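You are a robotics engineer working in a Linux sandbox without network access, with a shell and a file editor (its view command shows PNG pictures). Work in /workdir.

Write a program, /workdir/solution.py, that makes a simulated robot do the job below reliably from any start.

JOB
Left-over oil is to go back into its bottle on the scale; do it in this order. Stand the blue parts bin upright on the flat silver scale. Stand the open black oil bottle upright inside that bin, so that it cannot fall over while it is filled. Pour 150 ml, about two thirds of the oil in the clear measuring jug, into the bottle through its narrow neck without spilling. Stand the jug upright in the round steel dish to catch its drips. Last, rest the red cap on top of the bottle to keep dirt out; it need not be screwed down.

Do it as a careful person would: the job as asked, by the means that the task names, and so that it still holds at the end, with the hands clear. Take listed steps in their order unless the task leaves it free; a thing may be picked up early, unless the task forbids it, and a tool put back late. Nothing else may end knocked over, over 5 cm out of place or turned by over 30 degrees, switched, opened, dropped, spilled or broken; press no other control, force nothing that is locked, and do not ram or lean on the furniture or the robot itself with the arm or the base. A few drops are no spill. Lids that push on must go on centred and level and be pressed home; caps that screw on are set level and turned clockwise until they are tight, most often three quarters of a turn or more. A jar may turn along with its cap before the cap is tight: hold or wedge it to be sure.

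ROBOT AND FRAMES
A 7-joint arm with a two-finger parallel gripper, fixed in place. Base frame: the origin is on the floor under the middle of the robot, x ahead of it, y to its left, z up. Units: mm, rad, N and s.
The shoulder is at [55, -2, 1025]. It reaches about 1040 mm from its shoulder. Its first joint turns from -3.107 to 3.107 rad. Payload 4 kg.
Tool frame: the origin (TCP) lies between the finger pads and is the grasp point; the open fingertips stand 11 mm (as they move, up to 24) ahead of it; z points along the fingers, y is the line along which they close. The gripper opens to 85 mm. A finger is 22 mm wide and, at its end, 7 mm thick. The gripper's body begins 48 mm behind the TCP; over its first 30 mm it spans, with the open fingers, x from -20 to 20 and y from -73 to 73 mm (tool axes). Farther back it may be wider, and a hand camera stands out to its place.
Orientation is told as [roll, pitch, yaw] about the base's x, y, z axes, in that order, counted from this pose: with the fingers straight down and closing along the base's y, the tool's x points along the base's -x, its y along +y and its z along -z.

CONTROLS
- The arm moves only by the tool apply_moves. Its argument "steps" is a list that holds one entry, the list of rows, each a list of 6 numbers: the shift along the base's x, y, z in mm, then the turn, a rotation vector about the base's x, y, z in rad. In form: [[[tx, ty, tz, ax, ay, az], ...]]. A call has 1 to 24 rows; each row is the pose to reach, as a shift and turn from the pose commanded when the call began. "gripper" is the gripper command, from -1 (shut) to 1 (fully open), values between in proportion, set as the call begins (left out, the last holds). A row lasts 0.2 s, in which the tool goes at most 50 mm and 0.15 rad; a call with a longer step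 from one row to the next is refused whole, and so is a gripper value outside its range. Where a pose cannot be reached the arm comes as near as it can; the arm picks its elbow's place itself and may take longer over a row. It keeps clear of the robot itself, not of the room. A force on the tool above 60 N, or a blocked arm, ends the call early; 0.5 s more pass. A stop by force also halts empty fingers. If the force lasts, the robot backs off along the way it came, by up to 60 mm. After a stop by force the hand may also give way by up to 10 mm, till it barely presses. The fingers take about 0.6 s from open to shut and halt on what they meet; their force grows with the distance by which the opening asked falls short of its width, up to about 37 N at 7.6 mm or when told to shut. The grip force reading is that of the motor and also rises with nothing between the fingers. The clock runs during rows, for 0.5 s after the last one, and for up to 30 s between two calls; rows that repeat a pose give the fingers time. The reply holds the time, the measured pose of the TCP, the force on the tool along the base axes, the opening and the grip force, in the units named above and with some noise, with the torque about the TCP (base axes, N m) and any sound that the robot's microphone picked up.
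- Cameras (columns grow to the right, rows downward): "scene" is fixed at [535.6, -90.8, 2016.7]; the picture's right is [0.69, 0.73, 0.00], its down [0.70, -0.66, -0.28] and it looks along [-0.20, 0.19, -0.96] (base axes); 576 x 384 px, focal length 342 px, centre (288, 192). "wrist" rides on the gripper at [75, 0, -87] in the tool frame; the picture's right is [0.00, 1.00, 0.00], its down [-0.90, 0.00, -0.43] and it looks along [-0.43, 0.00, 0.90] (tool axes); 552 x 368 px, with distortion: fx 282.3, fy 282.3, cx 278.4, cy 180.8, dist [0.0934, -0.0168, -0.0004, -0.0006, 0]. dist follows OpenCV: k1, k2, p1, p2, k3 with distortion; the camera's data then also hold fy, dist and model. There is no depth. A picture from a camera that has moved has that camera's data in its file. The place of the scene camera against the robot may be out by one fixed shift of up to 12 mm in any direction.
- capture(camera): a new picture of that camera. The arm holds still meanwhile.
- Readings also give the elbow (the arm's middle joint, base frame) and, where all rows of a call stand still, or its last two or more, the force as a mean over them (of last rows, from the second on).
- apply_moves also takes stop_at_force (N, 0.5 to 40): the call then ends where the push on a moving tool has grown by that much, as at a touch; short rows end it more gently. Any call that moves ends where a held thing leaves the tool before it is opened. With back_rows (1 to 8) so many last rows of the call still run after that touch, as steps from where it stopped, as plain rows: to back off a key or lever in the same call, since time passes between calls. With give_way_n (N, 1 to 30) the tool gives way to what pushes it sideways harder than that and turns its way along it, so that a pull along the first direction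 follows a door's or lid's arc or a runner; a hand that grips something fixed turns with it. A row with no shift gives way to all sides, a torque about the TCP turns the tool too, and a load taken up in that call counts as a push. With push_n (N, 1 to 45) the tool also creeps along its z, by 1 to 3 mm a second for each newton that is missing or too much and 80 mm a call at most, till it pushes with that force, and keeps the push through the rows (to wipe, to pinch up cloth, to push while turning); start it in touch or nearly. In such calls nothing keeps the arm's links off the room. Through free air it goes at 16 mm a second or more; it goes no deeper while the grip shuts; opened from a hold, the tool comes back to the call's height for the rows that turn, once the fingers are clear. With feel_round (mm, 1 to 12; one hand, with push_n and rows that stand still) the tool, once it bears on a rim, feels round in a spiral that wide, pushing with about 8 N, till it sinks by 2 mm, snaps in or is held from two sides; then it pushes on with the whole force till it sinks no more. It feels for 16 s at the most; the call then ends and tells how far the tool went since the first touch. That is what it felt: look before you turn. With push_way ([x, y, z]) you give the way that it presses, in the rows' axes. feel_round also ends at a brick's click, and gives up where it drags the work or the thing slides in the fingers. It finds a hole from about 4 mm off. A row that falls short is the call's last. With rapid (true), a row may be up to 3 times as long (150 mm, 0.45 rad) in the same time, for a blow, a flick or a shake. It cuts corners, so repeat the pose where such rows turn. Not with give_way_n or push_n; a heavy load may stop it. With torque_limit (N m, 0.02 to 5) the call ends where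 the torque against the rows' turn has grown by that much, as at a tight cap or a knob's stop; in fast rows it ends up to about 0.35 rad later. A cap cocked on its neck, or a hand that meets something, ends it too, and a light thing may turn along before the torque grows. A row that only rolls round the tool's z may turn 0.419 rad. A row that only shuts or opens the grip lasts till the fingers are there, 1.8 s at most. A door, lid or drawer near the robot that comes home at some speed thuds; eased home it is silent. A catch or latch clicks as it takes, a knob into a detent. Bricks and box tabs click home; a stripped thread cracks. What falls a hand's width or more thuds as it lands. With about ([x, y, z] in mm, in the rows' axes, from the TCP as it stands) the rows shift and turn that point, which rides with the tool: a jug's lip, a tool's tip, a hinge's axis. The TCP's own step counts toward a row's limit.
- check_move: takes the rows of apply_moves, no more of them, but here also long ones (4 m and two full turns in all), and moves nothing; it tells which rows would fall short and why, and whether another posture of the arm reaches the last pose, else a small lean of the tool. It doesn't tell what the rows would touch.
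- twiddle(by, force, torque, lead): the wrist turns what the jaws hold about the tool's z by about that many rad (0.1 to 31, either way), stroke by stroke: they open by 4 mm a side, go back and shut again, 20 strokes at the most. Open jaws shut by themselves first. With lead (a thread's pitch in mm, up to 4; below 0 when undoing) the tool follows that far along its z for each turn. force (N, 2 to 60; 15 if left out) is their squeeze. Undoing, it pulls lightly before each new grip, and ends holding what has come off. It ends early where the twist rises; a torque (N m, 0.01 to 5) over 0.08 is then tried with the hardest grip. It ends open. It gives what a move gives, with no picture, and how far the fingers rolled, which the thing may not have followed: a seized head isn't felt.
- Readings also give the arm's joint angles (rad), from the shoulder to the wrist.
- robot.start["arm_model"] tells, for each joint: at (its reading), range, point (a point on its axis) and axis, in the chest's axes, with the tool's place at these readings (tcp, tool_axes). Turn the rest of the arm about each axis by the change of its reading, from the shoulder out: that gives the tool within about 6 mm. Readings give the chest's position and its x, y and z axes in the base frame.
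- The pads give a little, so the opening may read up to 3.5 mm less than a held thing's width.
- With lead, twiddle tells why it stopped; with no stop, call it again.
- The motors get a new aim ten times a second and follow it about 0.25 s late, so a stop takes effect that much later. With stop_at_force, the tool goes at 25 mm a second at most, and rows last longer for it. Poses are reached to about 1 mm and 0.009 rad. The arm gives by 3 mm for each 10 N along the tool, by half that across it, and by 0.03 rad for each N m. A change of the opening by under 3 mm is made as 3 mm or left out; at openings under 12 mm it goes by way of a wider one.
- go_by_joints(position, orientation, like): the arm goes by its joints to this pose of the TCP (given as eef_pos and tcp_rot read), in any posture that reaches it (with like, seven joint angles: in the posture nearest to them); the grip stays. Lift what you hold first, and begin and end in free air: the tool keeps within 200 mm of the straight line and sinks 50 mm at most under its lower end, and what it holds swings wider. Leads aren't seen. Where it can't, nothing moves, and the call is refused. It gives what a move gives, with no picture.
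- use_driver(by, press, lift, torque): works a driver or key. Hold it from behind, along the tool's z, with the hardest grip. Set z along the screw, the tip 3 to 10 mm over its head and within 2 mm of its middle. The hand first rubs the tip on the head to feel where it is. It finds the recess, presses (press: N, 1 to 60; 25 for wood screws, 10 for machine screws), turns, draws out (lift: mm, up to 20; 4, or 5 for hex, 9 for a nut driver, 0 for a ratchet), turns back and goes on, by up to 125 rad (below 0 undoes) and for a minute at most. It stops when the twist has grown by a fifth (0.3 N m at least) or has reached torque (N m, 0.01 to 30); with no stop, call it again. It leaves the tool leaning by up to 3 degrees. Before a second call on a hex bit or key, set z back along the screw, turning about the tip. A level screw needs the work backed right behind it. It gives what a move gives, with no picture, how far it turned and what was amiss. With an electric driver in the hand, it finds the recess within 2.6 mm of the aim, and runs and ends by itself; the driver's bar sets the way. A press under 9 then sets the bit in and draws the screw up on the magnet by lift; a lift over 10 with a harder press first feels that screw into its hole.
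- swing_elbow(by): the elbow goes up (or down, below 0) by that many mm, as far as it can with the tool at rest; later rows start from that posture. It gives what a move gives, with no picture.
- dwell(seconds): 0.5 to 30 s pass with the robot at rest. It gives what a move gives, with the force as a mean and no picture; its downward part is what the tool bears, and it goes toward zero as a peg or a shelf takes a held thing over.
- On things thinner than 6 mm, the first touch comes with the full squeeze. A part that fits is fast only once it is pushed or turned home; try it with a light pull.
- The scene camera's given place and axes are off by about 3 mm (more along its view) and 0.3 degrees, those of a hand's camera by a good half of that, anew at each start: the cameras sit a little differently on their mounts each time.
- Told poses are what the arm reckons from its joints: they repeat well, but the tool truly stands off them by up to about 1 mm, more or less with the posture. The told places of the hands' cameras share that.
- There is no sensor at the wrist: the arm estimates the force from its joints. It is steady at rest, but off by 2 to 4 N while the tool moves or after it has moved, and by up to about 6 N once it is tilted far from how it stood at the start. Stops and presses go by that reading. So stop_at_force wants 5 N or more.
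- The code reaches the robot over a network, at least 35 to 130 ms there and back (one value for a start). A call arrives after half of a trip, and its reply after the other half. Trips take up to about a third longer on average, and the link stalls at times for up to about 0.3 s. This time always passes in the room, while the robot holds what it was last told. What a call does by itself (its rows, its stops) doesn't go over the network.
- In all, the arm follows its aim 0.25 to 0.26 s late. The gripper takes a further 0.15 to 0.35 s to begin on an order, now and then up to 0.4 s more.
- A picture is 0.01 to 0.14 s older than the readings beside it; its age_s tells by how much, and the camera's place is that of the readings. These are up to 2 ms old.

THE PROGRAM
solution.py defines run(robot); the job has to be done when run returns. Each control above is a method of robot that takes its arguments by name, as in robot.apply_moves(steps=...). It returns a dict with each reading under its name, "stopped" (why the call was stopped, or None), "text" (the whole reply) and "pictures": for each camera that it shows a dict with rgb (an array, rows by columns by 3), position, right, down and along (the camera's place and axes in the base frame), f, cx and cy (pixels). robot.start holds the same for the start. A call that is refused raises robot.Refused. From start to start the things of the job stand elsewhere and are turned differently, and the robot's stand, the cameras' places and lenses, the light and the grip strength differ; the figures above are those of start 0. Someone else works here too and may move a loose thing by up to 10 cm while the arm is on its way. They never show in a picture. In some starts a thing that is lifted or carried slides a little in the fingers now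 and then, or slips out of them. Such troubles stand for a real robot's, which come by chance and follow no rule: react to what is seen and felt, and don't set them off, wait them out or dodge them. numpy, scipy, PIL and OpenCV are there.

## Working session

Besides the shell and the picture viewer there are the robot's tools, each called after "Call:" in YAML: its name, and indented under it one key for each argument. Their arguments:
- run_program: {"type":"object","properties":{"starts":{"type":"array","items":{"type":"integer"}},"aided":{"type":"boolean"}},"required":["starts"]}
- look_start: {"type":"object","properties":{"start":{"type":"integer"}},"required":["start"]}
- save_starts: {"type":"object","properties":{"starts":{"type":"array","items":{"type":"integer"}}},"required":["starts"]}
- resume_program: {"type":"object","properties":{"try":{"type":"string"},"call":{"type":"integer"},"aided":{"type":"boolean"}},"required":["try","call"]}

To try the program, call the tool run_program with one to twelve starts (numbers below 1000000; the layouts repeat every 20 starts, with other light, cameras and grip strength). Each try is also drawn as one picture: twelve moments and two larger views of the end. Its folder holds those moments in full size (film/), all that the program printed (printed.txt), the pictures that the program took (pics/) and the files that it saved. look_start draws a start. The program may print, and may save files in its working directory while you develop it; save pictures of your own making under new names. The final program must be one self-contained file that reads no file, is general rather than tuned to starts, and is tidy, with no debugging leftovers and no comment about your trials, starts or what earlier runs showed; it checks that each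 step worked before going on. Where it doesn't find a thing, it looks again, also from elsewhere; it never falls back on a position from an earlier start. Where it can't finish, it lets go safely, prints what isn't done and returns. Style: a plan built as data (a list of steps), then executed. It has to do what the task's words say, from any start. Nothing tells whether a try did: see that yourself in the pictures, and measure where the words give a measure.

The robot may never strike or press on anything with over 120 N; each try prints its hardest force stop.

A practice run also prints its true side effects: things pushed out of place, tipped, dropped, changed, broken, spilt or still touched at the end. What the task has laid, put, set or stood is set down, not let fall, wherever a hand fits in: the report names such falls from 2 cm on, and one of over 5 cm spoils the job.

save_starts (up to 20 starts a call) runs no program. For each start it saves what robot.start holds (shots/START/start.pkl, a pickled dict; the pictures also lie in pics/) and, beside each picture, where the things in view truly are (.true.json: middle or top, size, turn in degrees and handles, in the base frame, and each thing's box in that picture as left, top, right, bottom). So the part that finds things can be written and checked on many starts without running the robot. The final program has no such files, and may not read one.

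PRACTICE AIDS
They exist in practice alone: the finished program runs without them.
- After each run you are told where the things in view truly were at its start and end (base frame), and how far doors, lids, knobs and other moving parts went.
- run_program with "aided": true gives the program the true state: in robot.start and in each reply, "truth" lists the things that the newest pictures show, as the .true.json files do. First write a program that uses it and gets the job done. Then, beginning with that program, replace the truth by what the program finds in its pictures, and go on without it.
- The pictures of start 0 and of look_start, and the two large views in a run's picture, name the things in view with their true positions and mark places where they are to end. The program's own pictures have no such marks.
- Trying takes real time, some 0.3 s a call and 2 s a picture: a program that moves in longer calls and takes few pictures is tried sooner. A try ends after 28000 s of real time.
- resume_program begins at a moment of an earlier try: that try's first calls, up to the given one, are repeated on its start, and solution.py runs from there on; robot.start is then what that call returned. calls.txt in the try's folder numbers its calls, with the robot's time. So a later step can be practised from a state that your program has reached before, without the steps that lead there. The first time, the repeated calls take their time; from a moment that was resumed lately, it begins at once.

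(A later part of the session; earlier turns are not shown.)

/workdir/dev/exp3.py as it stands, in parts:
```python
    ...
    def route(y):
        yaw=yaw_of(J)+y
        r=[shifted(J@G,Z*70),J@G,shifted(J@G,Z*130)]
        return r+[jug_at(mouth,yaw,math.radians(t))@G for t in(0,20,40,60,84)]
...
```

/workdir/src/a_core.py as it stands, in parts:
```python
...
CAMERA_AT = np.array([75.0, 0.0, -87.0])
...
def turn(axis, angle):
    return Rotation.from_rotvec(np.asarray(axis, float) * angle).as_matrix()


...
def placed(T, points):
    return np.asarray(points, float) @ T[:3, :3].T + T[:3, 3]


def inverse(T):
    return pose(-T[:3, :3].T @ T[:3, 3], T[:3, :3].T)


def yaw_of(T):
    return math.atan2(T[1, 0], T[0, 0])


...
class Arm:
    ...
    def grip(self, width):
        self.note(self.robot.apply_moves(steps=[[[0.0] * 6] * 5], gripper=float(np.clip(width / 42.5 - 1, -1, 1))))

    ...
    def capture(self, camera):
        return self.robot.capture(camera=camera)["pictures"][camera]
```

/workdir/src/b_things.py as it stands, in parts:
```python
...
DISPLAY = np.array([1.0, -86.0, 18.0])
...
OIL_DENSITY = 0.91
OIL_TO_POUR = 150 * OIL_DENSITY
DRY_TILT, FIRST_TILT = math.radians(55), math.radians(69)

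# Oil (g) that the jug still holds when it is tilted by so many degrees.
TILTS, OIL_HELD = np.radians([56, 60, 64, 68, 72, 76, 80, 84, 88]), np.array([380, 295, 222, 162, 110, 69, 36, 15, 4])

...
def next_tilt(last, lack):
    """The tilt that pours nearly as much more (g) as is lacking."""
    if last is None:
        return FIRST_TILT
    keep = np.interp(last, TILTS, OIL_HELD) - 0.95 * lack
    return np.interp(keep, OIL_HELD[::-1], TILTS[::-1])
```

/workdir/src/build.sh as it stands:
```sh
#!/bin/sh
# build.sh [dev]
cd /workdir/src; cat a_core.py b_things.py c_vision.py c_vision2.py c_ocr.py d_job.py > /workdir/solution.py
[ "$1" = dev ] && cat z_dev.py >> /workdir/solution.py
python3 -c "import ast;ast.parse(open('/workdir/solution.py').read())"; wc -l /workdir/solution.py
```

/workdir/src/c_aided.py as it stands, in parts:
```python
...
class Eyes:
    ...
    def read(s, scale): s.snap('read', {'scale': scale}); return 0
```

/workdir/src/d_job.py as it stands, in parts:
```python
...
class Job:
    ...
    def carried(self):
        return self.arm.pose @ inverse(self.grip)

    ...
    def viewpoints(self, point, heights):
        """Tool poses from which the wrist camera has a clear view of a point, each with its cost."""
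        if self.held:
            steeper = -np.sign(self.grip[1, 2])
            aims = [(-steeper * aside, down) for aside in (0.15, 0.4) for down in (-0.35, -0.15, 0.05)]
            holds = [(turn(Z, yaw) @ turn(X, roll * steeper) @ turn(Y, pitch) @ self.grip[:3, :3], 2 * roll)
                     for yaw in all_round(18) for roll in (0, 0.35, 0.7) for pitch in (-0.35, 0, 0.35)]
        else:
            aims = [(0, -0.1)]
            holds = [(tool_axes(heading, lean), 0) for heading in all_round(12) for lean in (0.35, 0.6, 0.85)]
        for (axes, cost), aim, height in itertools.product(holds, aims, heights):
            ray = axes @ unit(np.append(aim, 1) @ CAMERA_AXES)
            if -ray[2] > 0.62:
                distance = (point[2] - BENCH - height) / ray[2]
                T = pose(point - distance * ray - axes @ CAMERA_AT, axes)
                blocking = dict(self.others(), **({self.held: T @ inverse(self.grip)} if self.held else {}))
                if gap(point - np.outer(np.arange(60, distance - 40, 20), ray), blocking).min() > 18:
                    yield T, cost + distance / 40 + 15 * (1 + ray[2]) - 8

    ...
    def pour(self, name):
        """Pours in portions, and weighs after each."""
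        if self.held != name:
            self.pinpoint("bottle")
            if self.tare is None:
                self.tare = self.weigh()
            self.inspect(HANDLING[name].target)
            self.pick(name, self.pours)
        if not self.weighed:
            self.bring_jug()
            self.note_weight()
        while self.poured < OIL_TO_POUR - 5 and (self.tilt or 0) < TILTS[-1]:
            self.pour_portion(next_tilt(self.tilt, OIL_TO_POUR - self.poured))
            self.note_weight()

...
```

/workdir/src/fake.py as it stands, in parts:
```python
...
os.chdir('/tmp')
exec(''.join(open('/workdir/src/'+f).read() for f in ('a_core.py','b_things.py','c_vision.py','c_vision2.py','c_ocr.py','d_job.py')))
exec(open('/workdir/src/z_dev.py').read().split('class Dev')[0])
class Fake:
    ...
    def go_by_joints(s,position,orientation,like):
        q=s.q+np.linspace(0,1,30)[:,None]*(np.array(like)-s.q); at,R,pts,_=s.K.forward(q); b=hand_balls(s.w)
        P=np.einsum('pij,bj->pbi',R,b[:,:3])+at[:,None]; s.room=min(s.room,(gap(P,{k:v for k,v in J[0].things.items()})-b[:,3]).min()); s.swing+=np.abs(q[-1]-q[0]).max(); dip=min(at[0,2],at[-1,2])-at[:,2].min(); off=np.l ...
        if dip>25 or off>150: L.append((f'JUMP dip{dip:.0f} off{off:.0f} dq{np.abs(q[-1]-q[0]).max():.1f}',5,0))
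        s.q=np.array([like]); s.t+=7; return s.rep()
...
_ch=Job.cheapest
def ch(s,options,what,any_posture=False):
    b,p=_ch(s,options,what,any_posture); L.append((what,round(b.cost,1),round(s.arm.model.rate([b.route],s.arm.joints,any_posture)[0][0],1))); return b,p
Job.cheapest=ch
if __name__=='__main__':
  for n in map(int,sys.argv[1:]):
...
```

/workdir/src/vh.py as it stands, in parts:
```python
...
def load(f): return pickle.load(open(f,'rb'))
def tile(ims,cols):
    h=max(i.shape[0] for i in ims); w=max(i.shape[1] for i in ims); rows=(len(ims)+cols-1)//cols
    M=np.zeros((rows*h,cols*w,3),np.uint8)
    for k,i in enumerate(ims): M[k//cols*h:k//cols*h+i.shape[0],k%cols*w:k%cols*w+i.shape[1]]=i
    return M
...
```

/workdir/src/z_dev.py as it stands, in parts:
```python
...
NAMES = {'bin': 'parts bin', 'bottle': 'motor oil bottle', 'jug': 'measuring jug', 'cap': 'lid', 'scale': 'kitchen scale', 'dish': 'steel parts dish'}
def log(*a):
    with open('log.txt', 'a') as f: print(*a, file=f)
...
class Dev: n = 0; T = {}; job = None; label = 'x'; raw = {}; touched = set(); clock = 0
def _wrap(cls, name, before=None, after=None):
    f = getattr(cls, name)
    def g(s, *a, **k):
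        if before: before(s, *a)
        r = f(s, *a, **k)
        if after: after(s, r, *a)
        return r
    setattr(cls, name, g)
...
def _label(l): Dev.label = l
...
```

```bash
cd /workdir/runs && for n in 100 101 102 103; do echo "== $n"; cat 022_start$n/log.txt | tr '\n' ';' | sed 's/  */ /g'; echo; done; ls 022_start103
```

```text
== 100
look 2 scale True 0.86 [1.1 0.6 0. ] -0.3;look 3 bin True 0.69 [-0.7 0.9 0. ] -0.0;near 4 bin False 0.65;touch bin 2.0;look 7 bin True 0.69 [0.1 1.3 0. ] -0.4;look 8 bin True 0.7 [-0. 1.2 0. ] -0.5;look 9 bottle True 0.75 [1.6 1.5 0. ] 0.1;near 10 bottle False 0.76;touch bottle 14.6;look 13 bottle True 0.59 [1.2 1.4 0. ] -0.3;look 14 bottle True 0.6 [1. 1.2 0. ] -0.3;look 15 bottle True 0.63 [-0.4 -1.1 0. ] -0.3;pinpoint bottle [-0.4 0.5 0. ] -0.3;ocr 16 0.92 2.92 881;weigh 881 None;look 17 dish True 0.81 [ 1.4 -0.9 0. ] 0.0;look 18 jug True 0.78 [1.3 1.2 0. ] -0.4;near 19 jug False 0.48;near 20 jug False 0.42;touch jug 17.2;pouring [-0.6 -1.8 0.7] 69 69.0;touch jug 0.0;ocr 22 0.95 4.07 938;weigh 938 69.0;touch jug 0.7;pouring [-1. 4.4 2.4] 75 75.6;touch jug -0.3;ocr 24 0.95 4.31 1009;weigh 1009 75.6;touch jug -0.0;pouring [-1.4 -2.6 1. ] 76 76.4;touch jug 0.1;ocr 26 0.95 4.3 1025;weigh 1025 76.4;touch jug -0.2;look 29 jug True 0.6 [1.9 1. 0. ] 0.7;look 30 bottle True 0.62 [0.3 1.6 0. ] -0.2;look 31 bottle True 0.62 [ 0. -1.5 0. ] -0.3;pinpoint bottle [-0.3 0.1 0. ] -0.3;look 32 cap True 0.95 [-0.4 -0.8 0. ] 0.0;look 33 cap True 0.97 [0.5 1.6 0. ] 0.0;pinpoint cap [-0.3 0.5 0. ] 0.0;near 34 cap False 0.96;near 35 cap False 0.99;touch cap -0.1;look 38 cap True 0.99 [0.7 1.4 0.5] 0.0;
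== 101
look 2 scale True 0.88 [-2.1 -1.3 0. ] -0.1;look 3 bin True 0.78 [-2.8 -1.1 0. ] 0.0;near 4 bin False 0.6;touch bin 2.3;look 7 bin True 0.75 [-2.6 1.5 0. ] -0.1;look 8 bin True 0.76 [-2.7 1.8 0. ] -0.1;look 9 bottle True 0.73 [-0.2 2.2 0. ] 0.3;near 10 bottle False 0.64;touch bottle 3.8;look 13 bottle True 0.56 [-2.9 0.3 0. ] 0.3;look 14 bottle True 0.56 [-2.5 0.4 0. ] 0.3;look 15 bottle True 0.53 [-0.9 2. 0. ] 0.1;pinpoint bottle [-0.9 0.4 0. ] 0.1;ocr 16 0.92 2.78 881;weigh 881 None;look 17 dish True 0.8 [-0. 2.1 0. ] 0.0;look 18 jug True 0.82 [-0.1 2.5 0. ] -0.3;near 19 jug False 0.5;near 20 jug False 0.43;touch jug 0.3;pouring [0. 2.3 0.2] 69 69.0;touch jug -0.1;ocr 22 0.88 2.56 947;weigh 947 69.0;touch jug 0.2;pouring [0.1 2.1 0.4] 75 74.7;touch jug -0.2;ocr 24 0.93 2.82 1002;weigh 1002 74.7;touch jug 0.4;pouring [-0.4 1.7 0.6] 76 76.2;touch jug -0.0;ocr 26 0.92 2.41 1016;weigh 1016 76.2;touch jug -0.2;look 29 jug True 0.54 [-0.1 3. 0. ] 0.4;look 30 bottle True 0.61 [-2.7 -0.7 0. ] 0.3;look 31 bottle True 0.55 [-1. 1.4 0. ] 0.3;pinpoint bottle [-0.8 -0.5 0. ] 0.3;look 32 cap True 0.98 [-2.5 2.2 0. ] 0.0;look 33 cap True 0.98 [-4.1 -0.5 0. ] 0.0;pinpoint cap [-2. 0. 0.] 0.0;near 34 cap False 0.98;near 35 cap False 0.99;touch cap 15.2;touch cap 15.5;touch cap 0.1;look 38 cap True 0.99 [-1.2 1.4 0.7] 0.0;
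== 102
look 2 scale True 0.83 [ 1.7 -0.7 0. ] -0.1;look 3 bin True 0.64 [-0.5 0.1 0. ] 0.2;near 4 bin False 0.64;touch bin 1.9;look 7 bin True 0.68 [-0.8 0.2 0. ] 0.2;look 8 bin True 0.67 [-0.8 -0.1 0. ] 0.2;look 9 bottle True 0.67 [1.2 0.3 0. ] 0.3;near 10 bottle False 0.76;touch bottle 2.9;look 13 bottle True 0.68 [0.7 0.2 0. ] 0.2;look 14 bottle True 0.71 [-0.1 0.3 0. ] 0.2;look 15 bottle True 0.7 [0.2 0.2 0. ] 0.2;pinpoint bottle [0.1 0.2 0. ] 0.2;ocr 16 0.95 3.52 881;weigh 881 None;look 17 dish True 0.74 [ 1. -1. 0.] 0.0;look 18 jug True 0.71 [0.8 0.1 0. ] -0.0;near 19 jug False 0.42;near 20 jug False 0.4;touch jug 0.1;pouring [0. 0.1 0.1] 69 69.0;touch jug -0.2;ocr 22 0.91 3.21 940;weigh 940 69.0;touch jug 0.1;pouring [-0.2 8.2 1.2] 75 75.4;touch jug 0.1;ocr 24 0.92 2.19 1008;weigh 1008 75.4;touch jug -0.3;pouring [-0.8 8. 0.9] 76 76.3;touch jug 0.2;ocr 26 0.91 3.53 1015;weigh 1015 76.3;touch jug 0.2;look 29 jug True 0.53 [1. 0.2 0. ] 0.9;look 30 bottle True 0.7 [0.4 0.1 0. ] 0.2;look 31 bottle True 0.73 [0.3 0.3 0. ] 0.2;pinpoint bottle [0.4 0.2 0. ] 0.2;look 32 cap True 0.92 [ 0.2 -0.3 0. ] 0.0;look 33 cap True 0.93 [-0.3 -0.4 0. ] 0.0;pinpoint cap [-0. -0.4 0. ] 0.0;near 34 cap False 0.93;near 35 cap False 0.98;touch cap -0.2;look 38 cap True 0.96 [0.2 0.5 0.4] 0.0;
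== 103
look 2 scale True 0.87 [-1.2 0.2 0. ] -0.2;look 3 bin True 0.76 [-0.7 -1.5 0. ] 0.0;near 4 bin False 0.71;touch bin 1.1;look 7 bin True 0.71 [-1.4 -1.3 0. ] -0.3;look 8 bin True 0.72 [-1.5 -1. 0. ] -0.3;look 9 bottle True 0.73 [-1.8 -0.4 0. ] 0.5;near 10 bottle False 0.6;touch bottle 3.7;look 13 bottle True 0.61 [-1.1 0. 0. ] -0.3;look 14 bottle True 0.6 [-0.7 0. 0. ] -0.4;look 15 bottle True 0.56 [2.7 2. 0. ] -0.9;pinpoint bottle [1.3 0.6 0. ] -0.9;ocr 16 0.94 3.11 881;weigh 881 None;look 17 dish True 0.8 [-0.2 0.4 0. ] 0.0;look 18 jug True 0.81 [-2. 0.6 0. ] -0.4;near 19 jug False 0.42;near 20 jug False 0.44;touch jug 0.5;pouring [-0.7 3.7 -0.1] 69 69.0;touch jug 0.1;ocr 22 0.96 4.73 939;weigh 939 69.0;touch jug -0.4;pouring [-0.5 11.7 0. ] 75 75.5;touch jug 0.5;ocr 24 0.95 3.35 980;weigh 980 75.5;touch jug -0.4;pouring [-0.4 10.8 0.8] 79 79.7;touch jug 0.1;ocr 26 0.94 4.01 1007;weigh 1007 79.7;touch jug -0.4;pouring [-0.1 10.8 -0.1] 81 81.4;touch jug 0.5;ocr 28 0.95 4.16 1020;weigh 1020 81.4;touch jug -0.3;look 31 jug True 0.46 [-0.9 1.6 0. ] -0.1;look 32 bottle True 0.56 [-0.5 -0.8 0. ] -0.4;look 33 bottle True 0.6 [3. 1.4 0. ] -0.8;pinpoint bottle [1.2 0.3 0. ] -0.8;look 34 cap True 0.99 [1.1 0.9 0. ] 0.0;look 35 cap True 0.99 [-1.7 -1.5 0. ] 0.0;pinpoint cap [ 0. -0.7 0. ] 0.0;near 36 cap False 0.94;near 37 cap False 0.91;touch cap 0.0;look 40 cap True 0.99 [-1.4 -0.3 0.6] 0.0;
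calls.txt
film
film.png
log.txt
p01_survey_s.pkl
p02_find_scale.pkl
p03_find_bin.pkl
p04_near_bin.pkl
p05_hover_bin.pkl
p06_hover_bin_s.pkl
p07_find_bin.pkl
p08_find_bin.pkl
p09_find_bottle.pkl
p10_near_bottle.pkl
p11_hover_bottle.pkl
p12_hover_bottle_s.pkl
p13_find_bottle.pkl
p14_find_bottle.pkl
p15_find_bottle.pkl
p16_read.pkl
p17_find_dish.pkl
p18_find_jug.pkl
p19_near_jug.pkl
p20_near_jug.pkl
p21_pour_s.pkl
p22_read.pkl
p23_pour_s.pkl
p24_read.pkl
p25_pour_s.pkl
p26_read.pkl
p27_pour_s.pkl
p28_read.pkl
p29_hover_jug.pkl
p30_hover_jug_s.pkl
p31_find_jug.pkl
p32_find_bottle.pkl
p33_find_bottle.pkl
p34_find_cap.pkl
p35_find_cap.pkl
p36_near_cap.pkl
p37_near_cap.pkl
p38_hover_cap.pkl
p39_hover_cap_s.pkl
p40_find_cap.pkl
pics
printed.txt
solution.py
```

View /workdir/runs/022_start103/film.png

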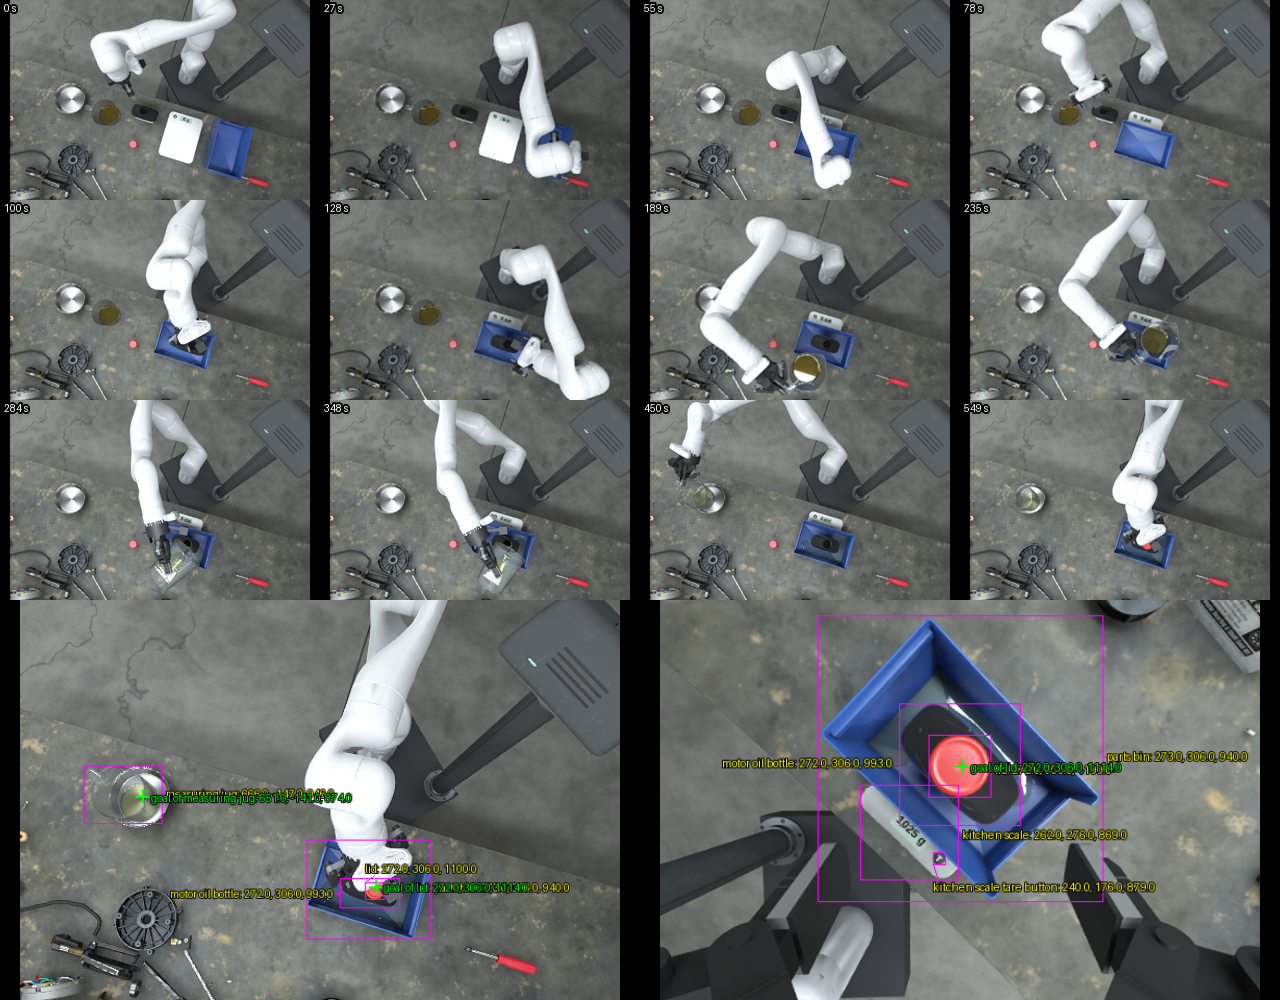

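```bash
cd /workdir/src && cat > x2.py <<'E'
exec(open('/workdir/src/vh.py').read())
np.set_printoptions(suppress=True,linewidth=200)
for run in sys.argv[1:]:
  print(run)
  for f in sorted(glob.glob(f'/workdir/runs/{run}/p*.pkl')):
    d=load(f)
    if d['held']!='jug': continue
    J=d['pose']@inverse(d['grip']); t={t['name']:t for t in d['truth'] or []}.get('measuring jug')
    g=J[2,:3]
    print(f.split('/')[-1].ljust(22),'up in jug',g.round(2),'w',d['width'], t and ((placed(inverse(J),t['centre'])-[14,0,72.5]).round(1),t['tilt'],t['yaw'],round(math.degrees(yaw_of(J)),1)))
E
python3 x2.py 022_start100 022_start101 022_start102 022_start103; python3 -c "
import pickle;d=pickle.load(open('/workdir/runs/022_start103/p23_pour_s.pkl','rb'));print([t for t in d['truth'] if 'jug' in t['name']])"
```

```text
022_start100
p21_pour_s.pkl         up in jug [0.93 0.   0.36] w 9.6 (array([-0.6, -1.8,  0.7]), 69, 7.0, -0.2)
p22_read.pkl           up in jug [ 0.26 -0.65  0.72] w 10.0 (array([-1.2, -1.6,  0.9]), 43, 75.0, 73.1)
p23_pour_s.pkl         up in jug [ 0.97 -0.01  0.25] w 9.6 (array([-1. ,  4.4,  2.4]), 75, -8.0, 1.1)
p24_read.pkl           up in jug [ 0.25 -0.65  0.71] w 9.6 (array([-1.5, -2.9,  0.7]), 44, 72.0, 73.4)
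p25_pour_s.pkl         up in jug [ 0.97 -0.    0.23] w 9.6 (array([-1.4, -2.6,  1. ]), 76, -5.0, 0.6)
p26_read.pkl           up in jug [ 0.27 -0.65  0.71] w 9.6 (array([-1.3, -2.6,  0.3]), 44, 72.0, 73.1)
p27_hover_jug.pkl      up in jug [-0. -0.  1.] w 9.6 (array([-0.8, -3. ,  0.1]), 0, -61.0, -59.9)
p28_hover_jug_s.pkl    up in jug [-0. -0.  1.] w 9.6 (array([-0.8, -3. ,  0.1]), 0, -61.0, -59.9)
022_start101
p21_pour_s.pkl         up in jug [0.94 0.   0.35] w 10.0 (array([0. , 2.3, 0.2]), 69, -9.0, -15.2)
p22_read.pkl           up in jug [-0.32 -0.35  0.88] w 10.0 (array([-0.3,  2.4,  0.1]), 28, -25.0, -27.1)
p23_pour_s.pkl         up in jug [0.96 0.   0.26] w 10.0 (array([0.1, 2.1, 0.4]), 75, -66.0, -75.4)
p24_read.pkl           up in jug [-0.32 -0.35  0.88] w 10.0 (array([-0.5,  2. , -0.5]), 29, -25.0, -27.0)
p25_pour_s.pkl         up in jug [ 0.97 -0.    0.24] w 10.0 (array([-0.4,  1.7,  0.6]), 76, -65.0, -74.4)
p26_read.pkl           up in jug [-0.33 -0.35  0.88] w 10.0 (array([-0.3,  1.5,  0. ]), 29, -25.0, -27.1)
p27_hover_jug.pkl      up in jug [0. 0. 1.] w 10.0 (array([0.2, 1.4, 0.1]), 0, -78.0, -80.1)
p28_hover_jug_s.pkl    up in jug [0. 0. 1.] w 10.0 (array([0.2, 1.4, 0.1]), 0, -78.0, -80.1)
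022_start102
p21_pour_s.pkl         up in jug [ 0.93 -0.    0.36] w 10.0 (array([0. , 0.1, 0.1]), 69, 5.0, 0.1)
p22_read.pkl           up in jug [ 0.27 -0.64  0.72] w 10.0 (array([0.3, 9.8, 0.9]), 43, 69.0, 73.3)
p23_pour_s.pkl         up in jug [ 0.97 -0.    0.25] w 10.0 (array([-0.2,  8.2,  1.2]), 75, -13.0, 0.3)
p24_read.pkl           up in jug [ 0.26 -0.64  0.72] w 10.0 (array([-0.7,  8.5,  0.9]), 43, 70.0, 73.1)
p25_pour_s.pkl         up in jug [ 0.97 -0.    0.24] w 10.0 (array([-0.8,  8. ,  0.9]), 76, -14.0, -0.0)
p26_read.pkl           up in jug [ 0.26 -0.64  0.72] w 10.0 (array([0.1, 8.9, 0.4]), 43, 70.0, 73.3)
p27_hover_jug.pkl      up in jug [-0.  0.  1.] w 10.0 (array([-0.7,  8.6,  0.5]), 1, -64.0, -59.8)
p28_hover_jug_s.pkl    up in jug [-0.  0.  1.] w 10.0 (array([-0.7,  8.6, -0.5]), 1, -64.0, -59.8)
022_start103
p21_pour_s.pkl         up in jug [ 0.93 -0.01  0.36] w 10.0 (array([-0.7,  3.7, -0.1]), 69, 20.0, 15.9)
p22_read.pkl           up in jug [ 0.27 -0.65  0.71] w 10.0 (array([ 0.3, 12. , -0.1]), 44, 90.0, 93.6)
p23_pour_s.pkl         up in jug [0.97 0.01 0.25] w 10.0 (array([-0.5, 11.7,  0. ]), 75, -2.0, 13.4)
p24_read.pkl           up in jug [ 0.26 -0.65  0.72] w 10.0 (array([ 0.5, 10.9,  0.9]), 44, 90.0, 92.9)
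p25_pour_s.pkl         up in jug [ 0.98 -0.    0.18] w 10.0 (array([-0.4, 10.8,  0.8]), 79, 9.0, 30.2)
p26_read.pkl           up in jug [ 0.26 -0.65  0.72] w 10.0 (array([-0.3, 10.6, -0.2]), 44, 90.0, 93.3)
p27_pour_s.pkl         up in jug [ 0.99 -0.    0.15] w 10.0 (array([-0.1, 10.8, -0.1]), 81, -7.0, 16.4)
p28_read.pkl           up in jug [ 0.26 -0.65  0.72] w 10.0 (array([0.3, 9.7, 0.4]), 44, 90.0, 93.2)
p29_hover_jug.pkl      up in jug [-0.  0.  1.] w 10.0 (array([-1.2, 10.5,  0. ]), 0, -64.0, -60.1)
p30_hover_jug_s.pkl    up in jug [-0.  0.  1.] w 10.0 (array([-0.7, 11.4,  0. ]), 0, -64.0, -60.1)
[{'name': 'measuring jug', 'centre': [363.0, 342.0, 1184.0], 'size': [173.0, 120.0, 145.0], 'yaw': -2.0, 'tilt': 75, 'foot_top_z': [1077.0, 1291.0], 'handles': [[378.0, 339.0, 1263.0]]}]
```

```bash
cd /workdir/src && cat > x3.py <<'E'
exec(open('/workdir/src/vh.py').read())
ims=[]
for f in sys.argv[2:]:
    d=load(f); im=np.ascontiguousarray(d['pic']['rgb'][:,:,::-1]); cv2.putText(im,f.split('start')[-1],(3,14),0,0.5,(0,255,255),1); ims.append(im)
cv2.imwrite('/tmp/m.png',tile(ims,int(sys.argv[1])))
E
R=/workdir/runs; python3 x3.py 3 $R/022_start101/p22_read.pkl $R/022_start102/p22_read.pkl $R/022_start103/p22_read.pkl $R/022_start101/p27_hover_jug.pkl $R/022_start102/p27_hover_jug.pkl $R/022_start103/p29_hover_jug.pkl $R/022_start101/p05_hover_bin.pkl $R/022_start102/p11_hover_bottle.pkl $R/022_start103/p38_hover_cap.pkl
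```

```text
(no output)
```

View /tmp/m.png

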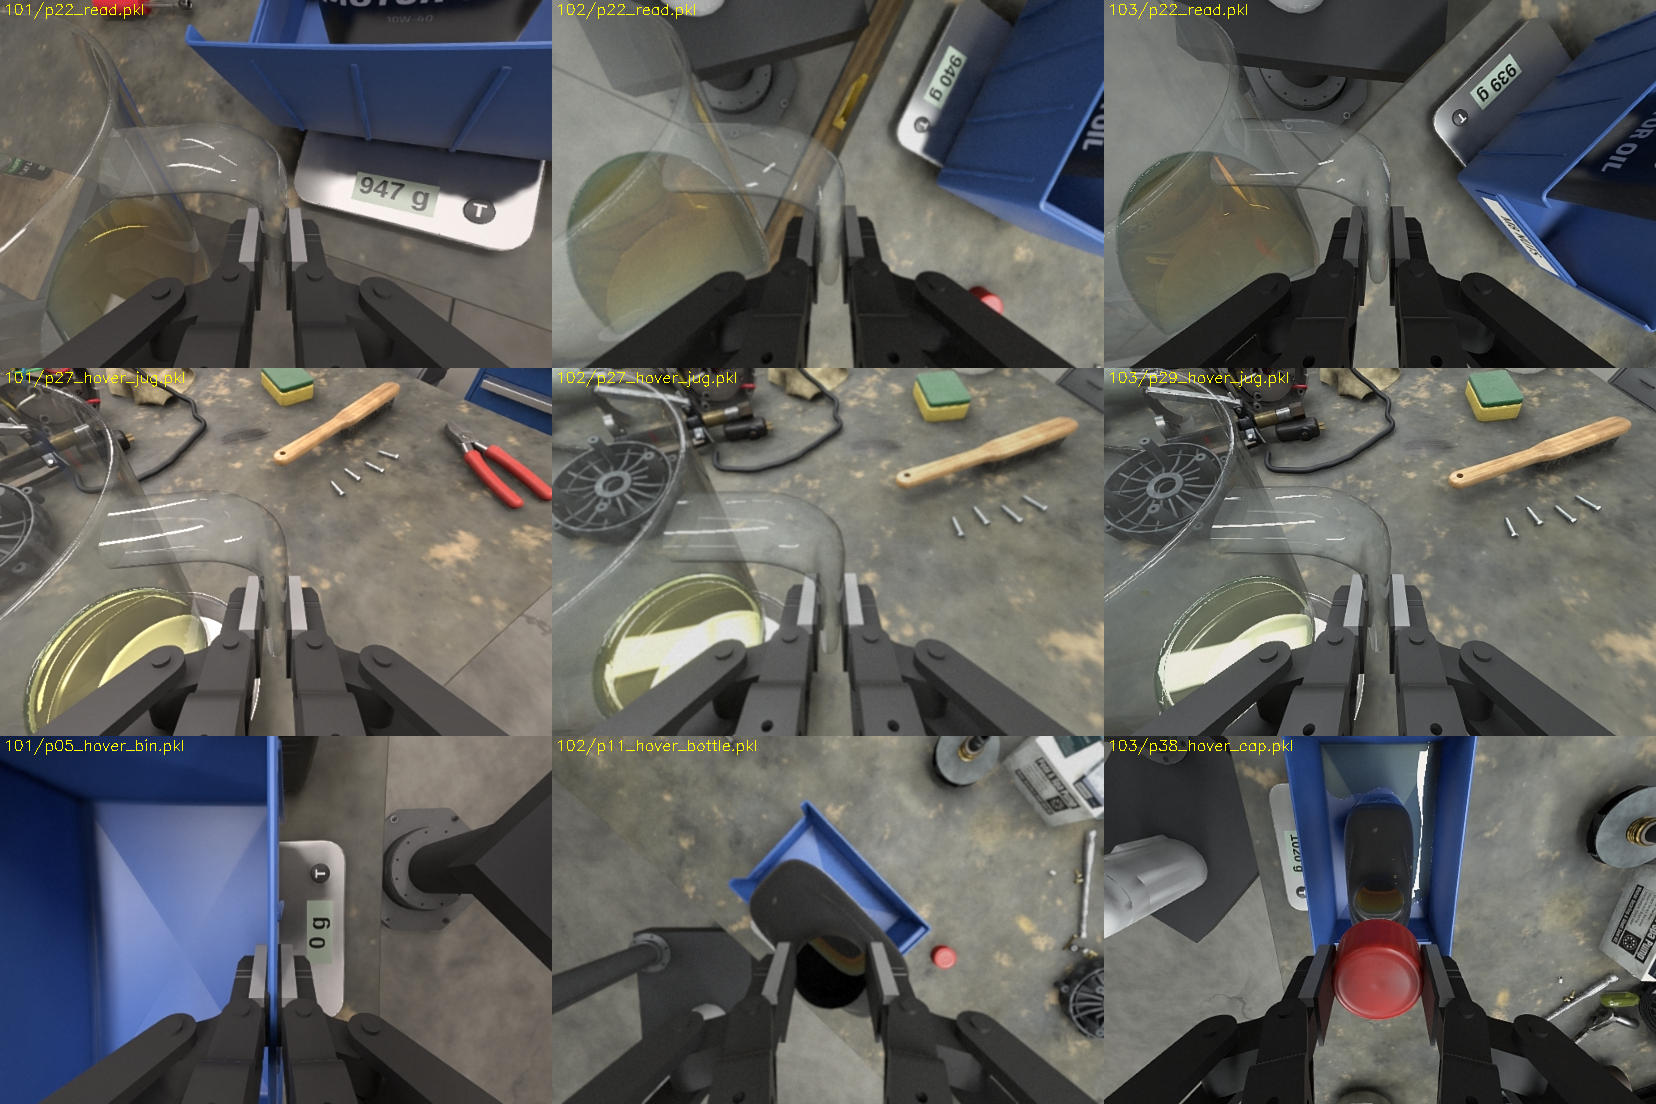

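```bash
cd /workdir/src && export OMP_NUM_THREADS=1 && python3 - <<'E'
s=open('d_job.py').read()
old=s[s.index("            steeper = -np.sign(self.grip[1, 2])"):s.index("        else:\n            aims = [(0, -0.1)]")]
new='''            free_side = np.sign(self.grip[1, 2])
            aims = [(free_side * aside, down) for aside in (0.15, 0.4, 0.65) for down in (-0.35, -0.15, 0.05, 0.25)]
            holds = [(turn(Z, yaw) @ turn(Y, pitch) @ self.grip[:3, :3], abs(pitch))
                     for yaw in all_round(24) for pitch in (-0.6, -0.3, 0, 0.3, 0.6)]
'''
s=s.replace(old,new)
open('d_job.py','w').write(s)
s=open('fake.py').read()
s=s.replace("    b,p=_ch(s,options,what,any_posture);","    b,p=_ch(s,options,what,any_posture)\n    if s.held and 'display' in what: T=b.route[-1]; e=placed(inverse(s.things['scale']),placed(T,CAMERA_AT))-DISPLAY; L.append((f'EYE{e.round()} up{(T@inverse(s.grip))[2,:3].round(1)}',9,0))\n   ")
s=s.replace("if dip>25 or off>150:","if dip>50:")
open('fake.py','w').write(s)
E
(python3 fake.py 0 1 2 3 5 6 & python3 fake.py 11 12 13 14 15 17 19; wait) | sed 's/take bin[^ ]* carry bin[^ ]*//'
```

```text
0 sim 416 cpu 13 worst 2.1 room 52 swing 23  EYE[ 88.   8. 202.] up[-0.6 -0.   0.8]:9+0 EYE[ 88.   8. 202.] up[-0.6 -0.   0.8]:9+0 L.cap:2.3+2.6
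11 sim 417 cpu 13 worst 2.1 room 36 swing 24  EYE[ 51. -38. 202.] up[-0.6 -0.   0.8]:9+0 EYE[ 51. -38. 202.] up[-0.6 -0.   0.8]:9+0 L.cap:6.0+1.4
12 sim 417 cpu 13 worst 3.7 room 54 swing 28  EYE[ 63.  -7. 202.] up[-0.6 -0.   0.8]:9+0 EYE[ 63.  -7. 202.] up[-0.6 -0.   0.8]:9+0 L.cap:2.3+2.1
1 sim 418 cpu 13 worst 12.5 room 64 swing 23  L.bottle:3.6+1.0 EYE[ 51. -38. 202.] up[-0.6 -0.   0.8]:9+0 EYE[ 51. -38. 202.] up[-0.6 -0.   0.8]:9+0 L.bottle:3.6+1.0 L.cap:9.2+0.5
13 sim 418 cpu 13 worst 1.7 room 54 swing 25  EYE[ 63.  -7. 202.] up[-0.6 -0.   0.8]:9+0 EYE[ 63.  -7. 202.] up[-0.6 -0.   0.8]:9+0 L.cap:2.3+1.9
2 sim 417 cpu 13 worst 1.9 room 53 swing 26  take jug:0.8+11.4 JUMP dip63 off66 dq1.6:5+0 EYE[ 87. -15. 202.] up[-0.6 -0.   0.8]:9+0 EYE[ 87. -15. 202.] up[-0.6 -0.   0.8]:9+0 L.cap:2.3+3.1
14 sim 414 cpu 13 worst 3.4 room 53 swing 23 take bin:4.6+0.8 L.bottle:3.6+2.0 EYE[ 71. -89. 362.] up[-0.6 -0.   0.8]:9+0 L.display:3.4+0.8 EYE[ 71. -89. 362.] up[-0.6 -0.   0.8]:9+0 L.display:3.6+0.8 L.cap:5.2+0.7
3 sim 411 cpu 14 worst 9.2 room 50 swing 29 raise hand:1.0+9.4  EYE[148.  55. 362.] up[-0.6 -0.   0.8]:9+0 L.display:5.3+2.5 EYE[148.  55. 362.] up[-0.6 -0.   0.8]:9+0 L.display:5.1+2.8 L.cap:2.3+2.4
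15 sim 416 cpu 13 worst 3.2 room 50 swing 23  EYE[ 51. -38. 202.] up[-0.6 -0.   0.8]:9+0 EYE[ 51. -38. 202.] up[-0.6 -0.   0.8]:9+0 L.cap:5.2+0.9
5 sim 417 cpu 13 worst 1.8 room 57 swing 21  EYE[ 59. -23. 202.] up[-0.6 -0.   0.8]:9+0 EYE[ 59. -23. 202.] up[-0.6 -0.   0.8]:9+0 L.cap:9.2+0.6
6 sim 420 cpu 12 worst 7.3 room 48 swing 23 raise hand:1.0+7.4  EYE[100. -44. 202.] up[-0.3  0.   1. ]:9+0 EYE[100. -44. 202.] up[-0.3  0.   1. ]:9+0 L.cap:5.2+0.8
17 sim 419 cpu 14 worst 6.1 room 44 swing 24  L.bottle:3.6+1.6 EYE[ 51. -38. 202.] up[-0.6 -0.   0.8]:9+0 EYE[ 51. -38. 202.] up[-0.6 -0.   0.8]:9+0 L.cap:6.0+1.7 take cap:1.2+6.8 carry cap:0.0+5.9
19 sim 419 cpu 13 worst 3.0 room 50 swing 21  EYE[ 51. -38. 202.] up[-0.6 -0.   0.8]:9+0 EYE[ 51. -38. 202.] up[-0.6 -0.   0.8]:9+0 L.cap:5.2+0.8
```

```bash
cd /workdir/src && export OMP_NUM_THREADS=1 && python3 - <<'E'
s=open('b_things.py').read()
s=s.replace("TILTS, OIL_HELD = np.radians([56, 60, 64, 68, 72, 76, 80, 84, 88]), np.array([380, 295, 222, 162, 110, 69, 36, 15, 4])",
"TILTS, OIL_HELD = np.radians([56, 60, 64, 68, 72, 76, 80, 84, 88]), np.array([345, 268, 202, 147, 101, 63, 33, 14, 4])")
s=s.replace("0.95 * lack","0.97 * lack")
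s=s.replace("OIL_TO_POUR = 150 * OIL_DENSITY\n","OIL_TO_POUR, OIL_MARGIN = 150 * OIL_DENSITY, 6\n")
open('b_things.py','w').write(s)
s=open('d_job.py').read()
s=s.replace("OIL_TO_POUR - 5","OIL_TO_POUR - OIL_MARGIN")
open('d_job.py','w').write(s)
s=open('z_dev.py').read()
s+='''def _inhand(s, r, yaw):
    if not Dev.raw: return
    _label('inhand'); s.arm.capture('wrist'); t = Dev.raw.get(NAMES['jug'])
    if t: log('inhand', (placed(inverse(s.carried()), t['centre']) - [14, 0, 72.5]).round(1))
_wrap(Job, 'tap_bottle', after=_inhand)
'''
open('z_dev.py','w').write(s)
E
./build.sh dev
cat > /workdir/src/logs.sh <<'E'
#!/bin/sh
# logs.sh run-prefix [pattern]: compact logs
for d in /workdir/runs/$1_start*; do echo "== ${d##*start}: $(grep -E "${2:-MOVED|RECOVER|touch|pouring|weigh|inhand|False [0-9.]+ \[|near.*True}" $d/log.txt | sed 's/  */ /g; s/touch /t./; s/pouring /P/; s/inhand /I/; s/weigh /W/; s/\[ /[/' | tr '\n' ';')"; done
E
chmod +x logs.sh
```

```text
1396 /workdir/solution.py
```

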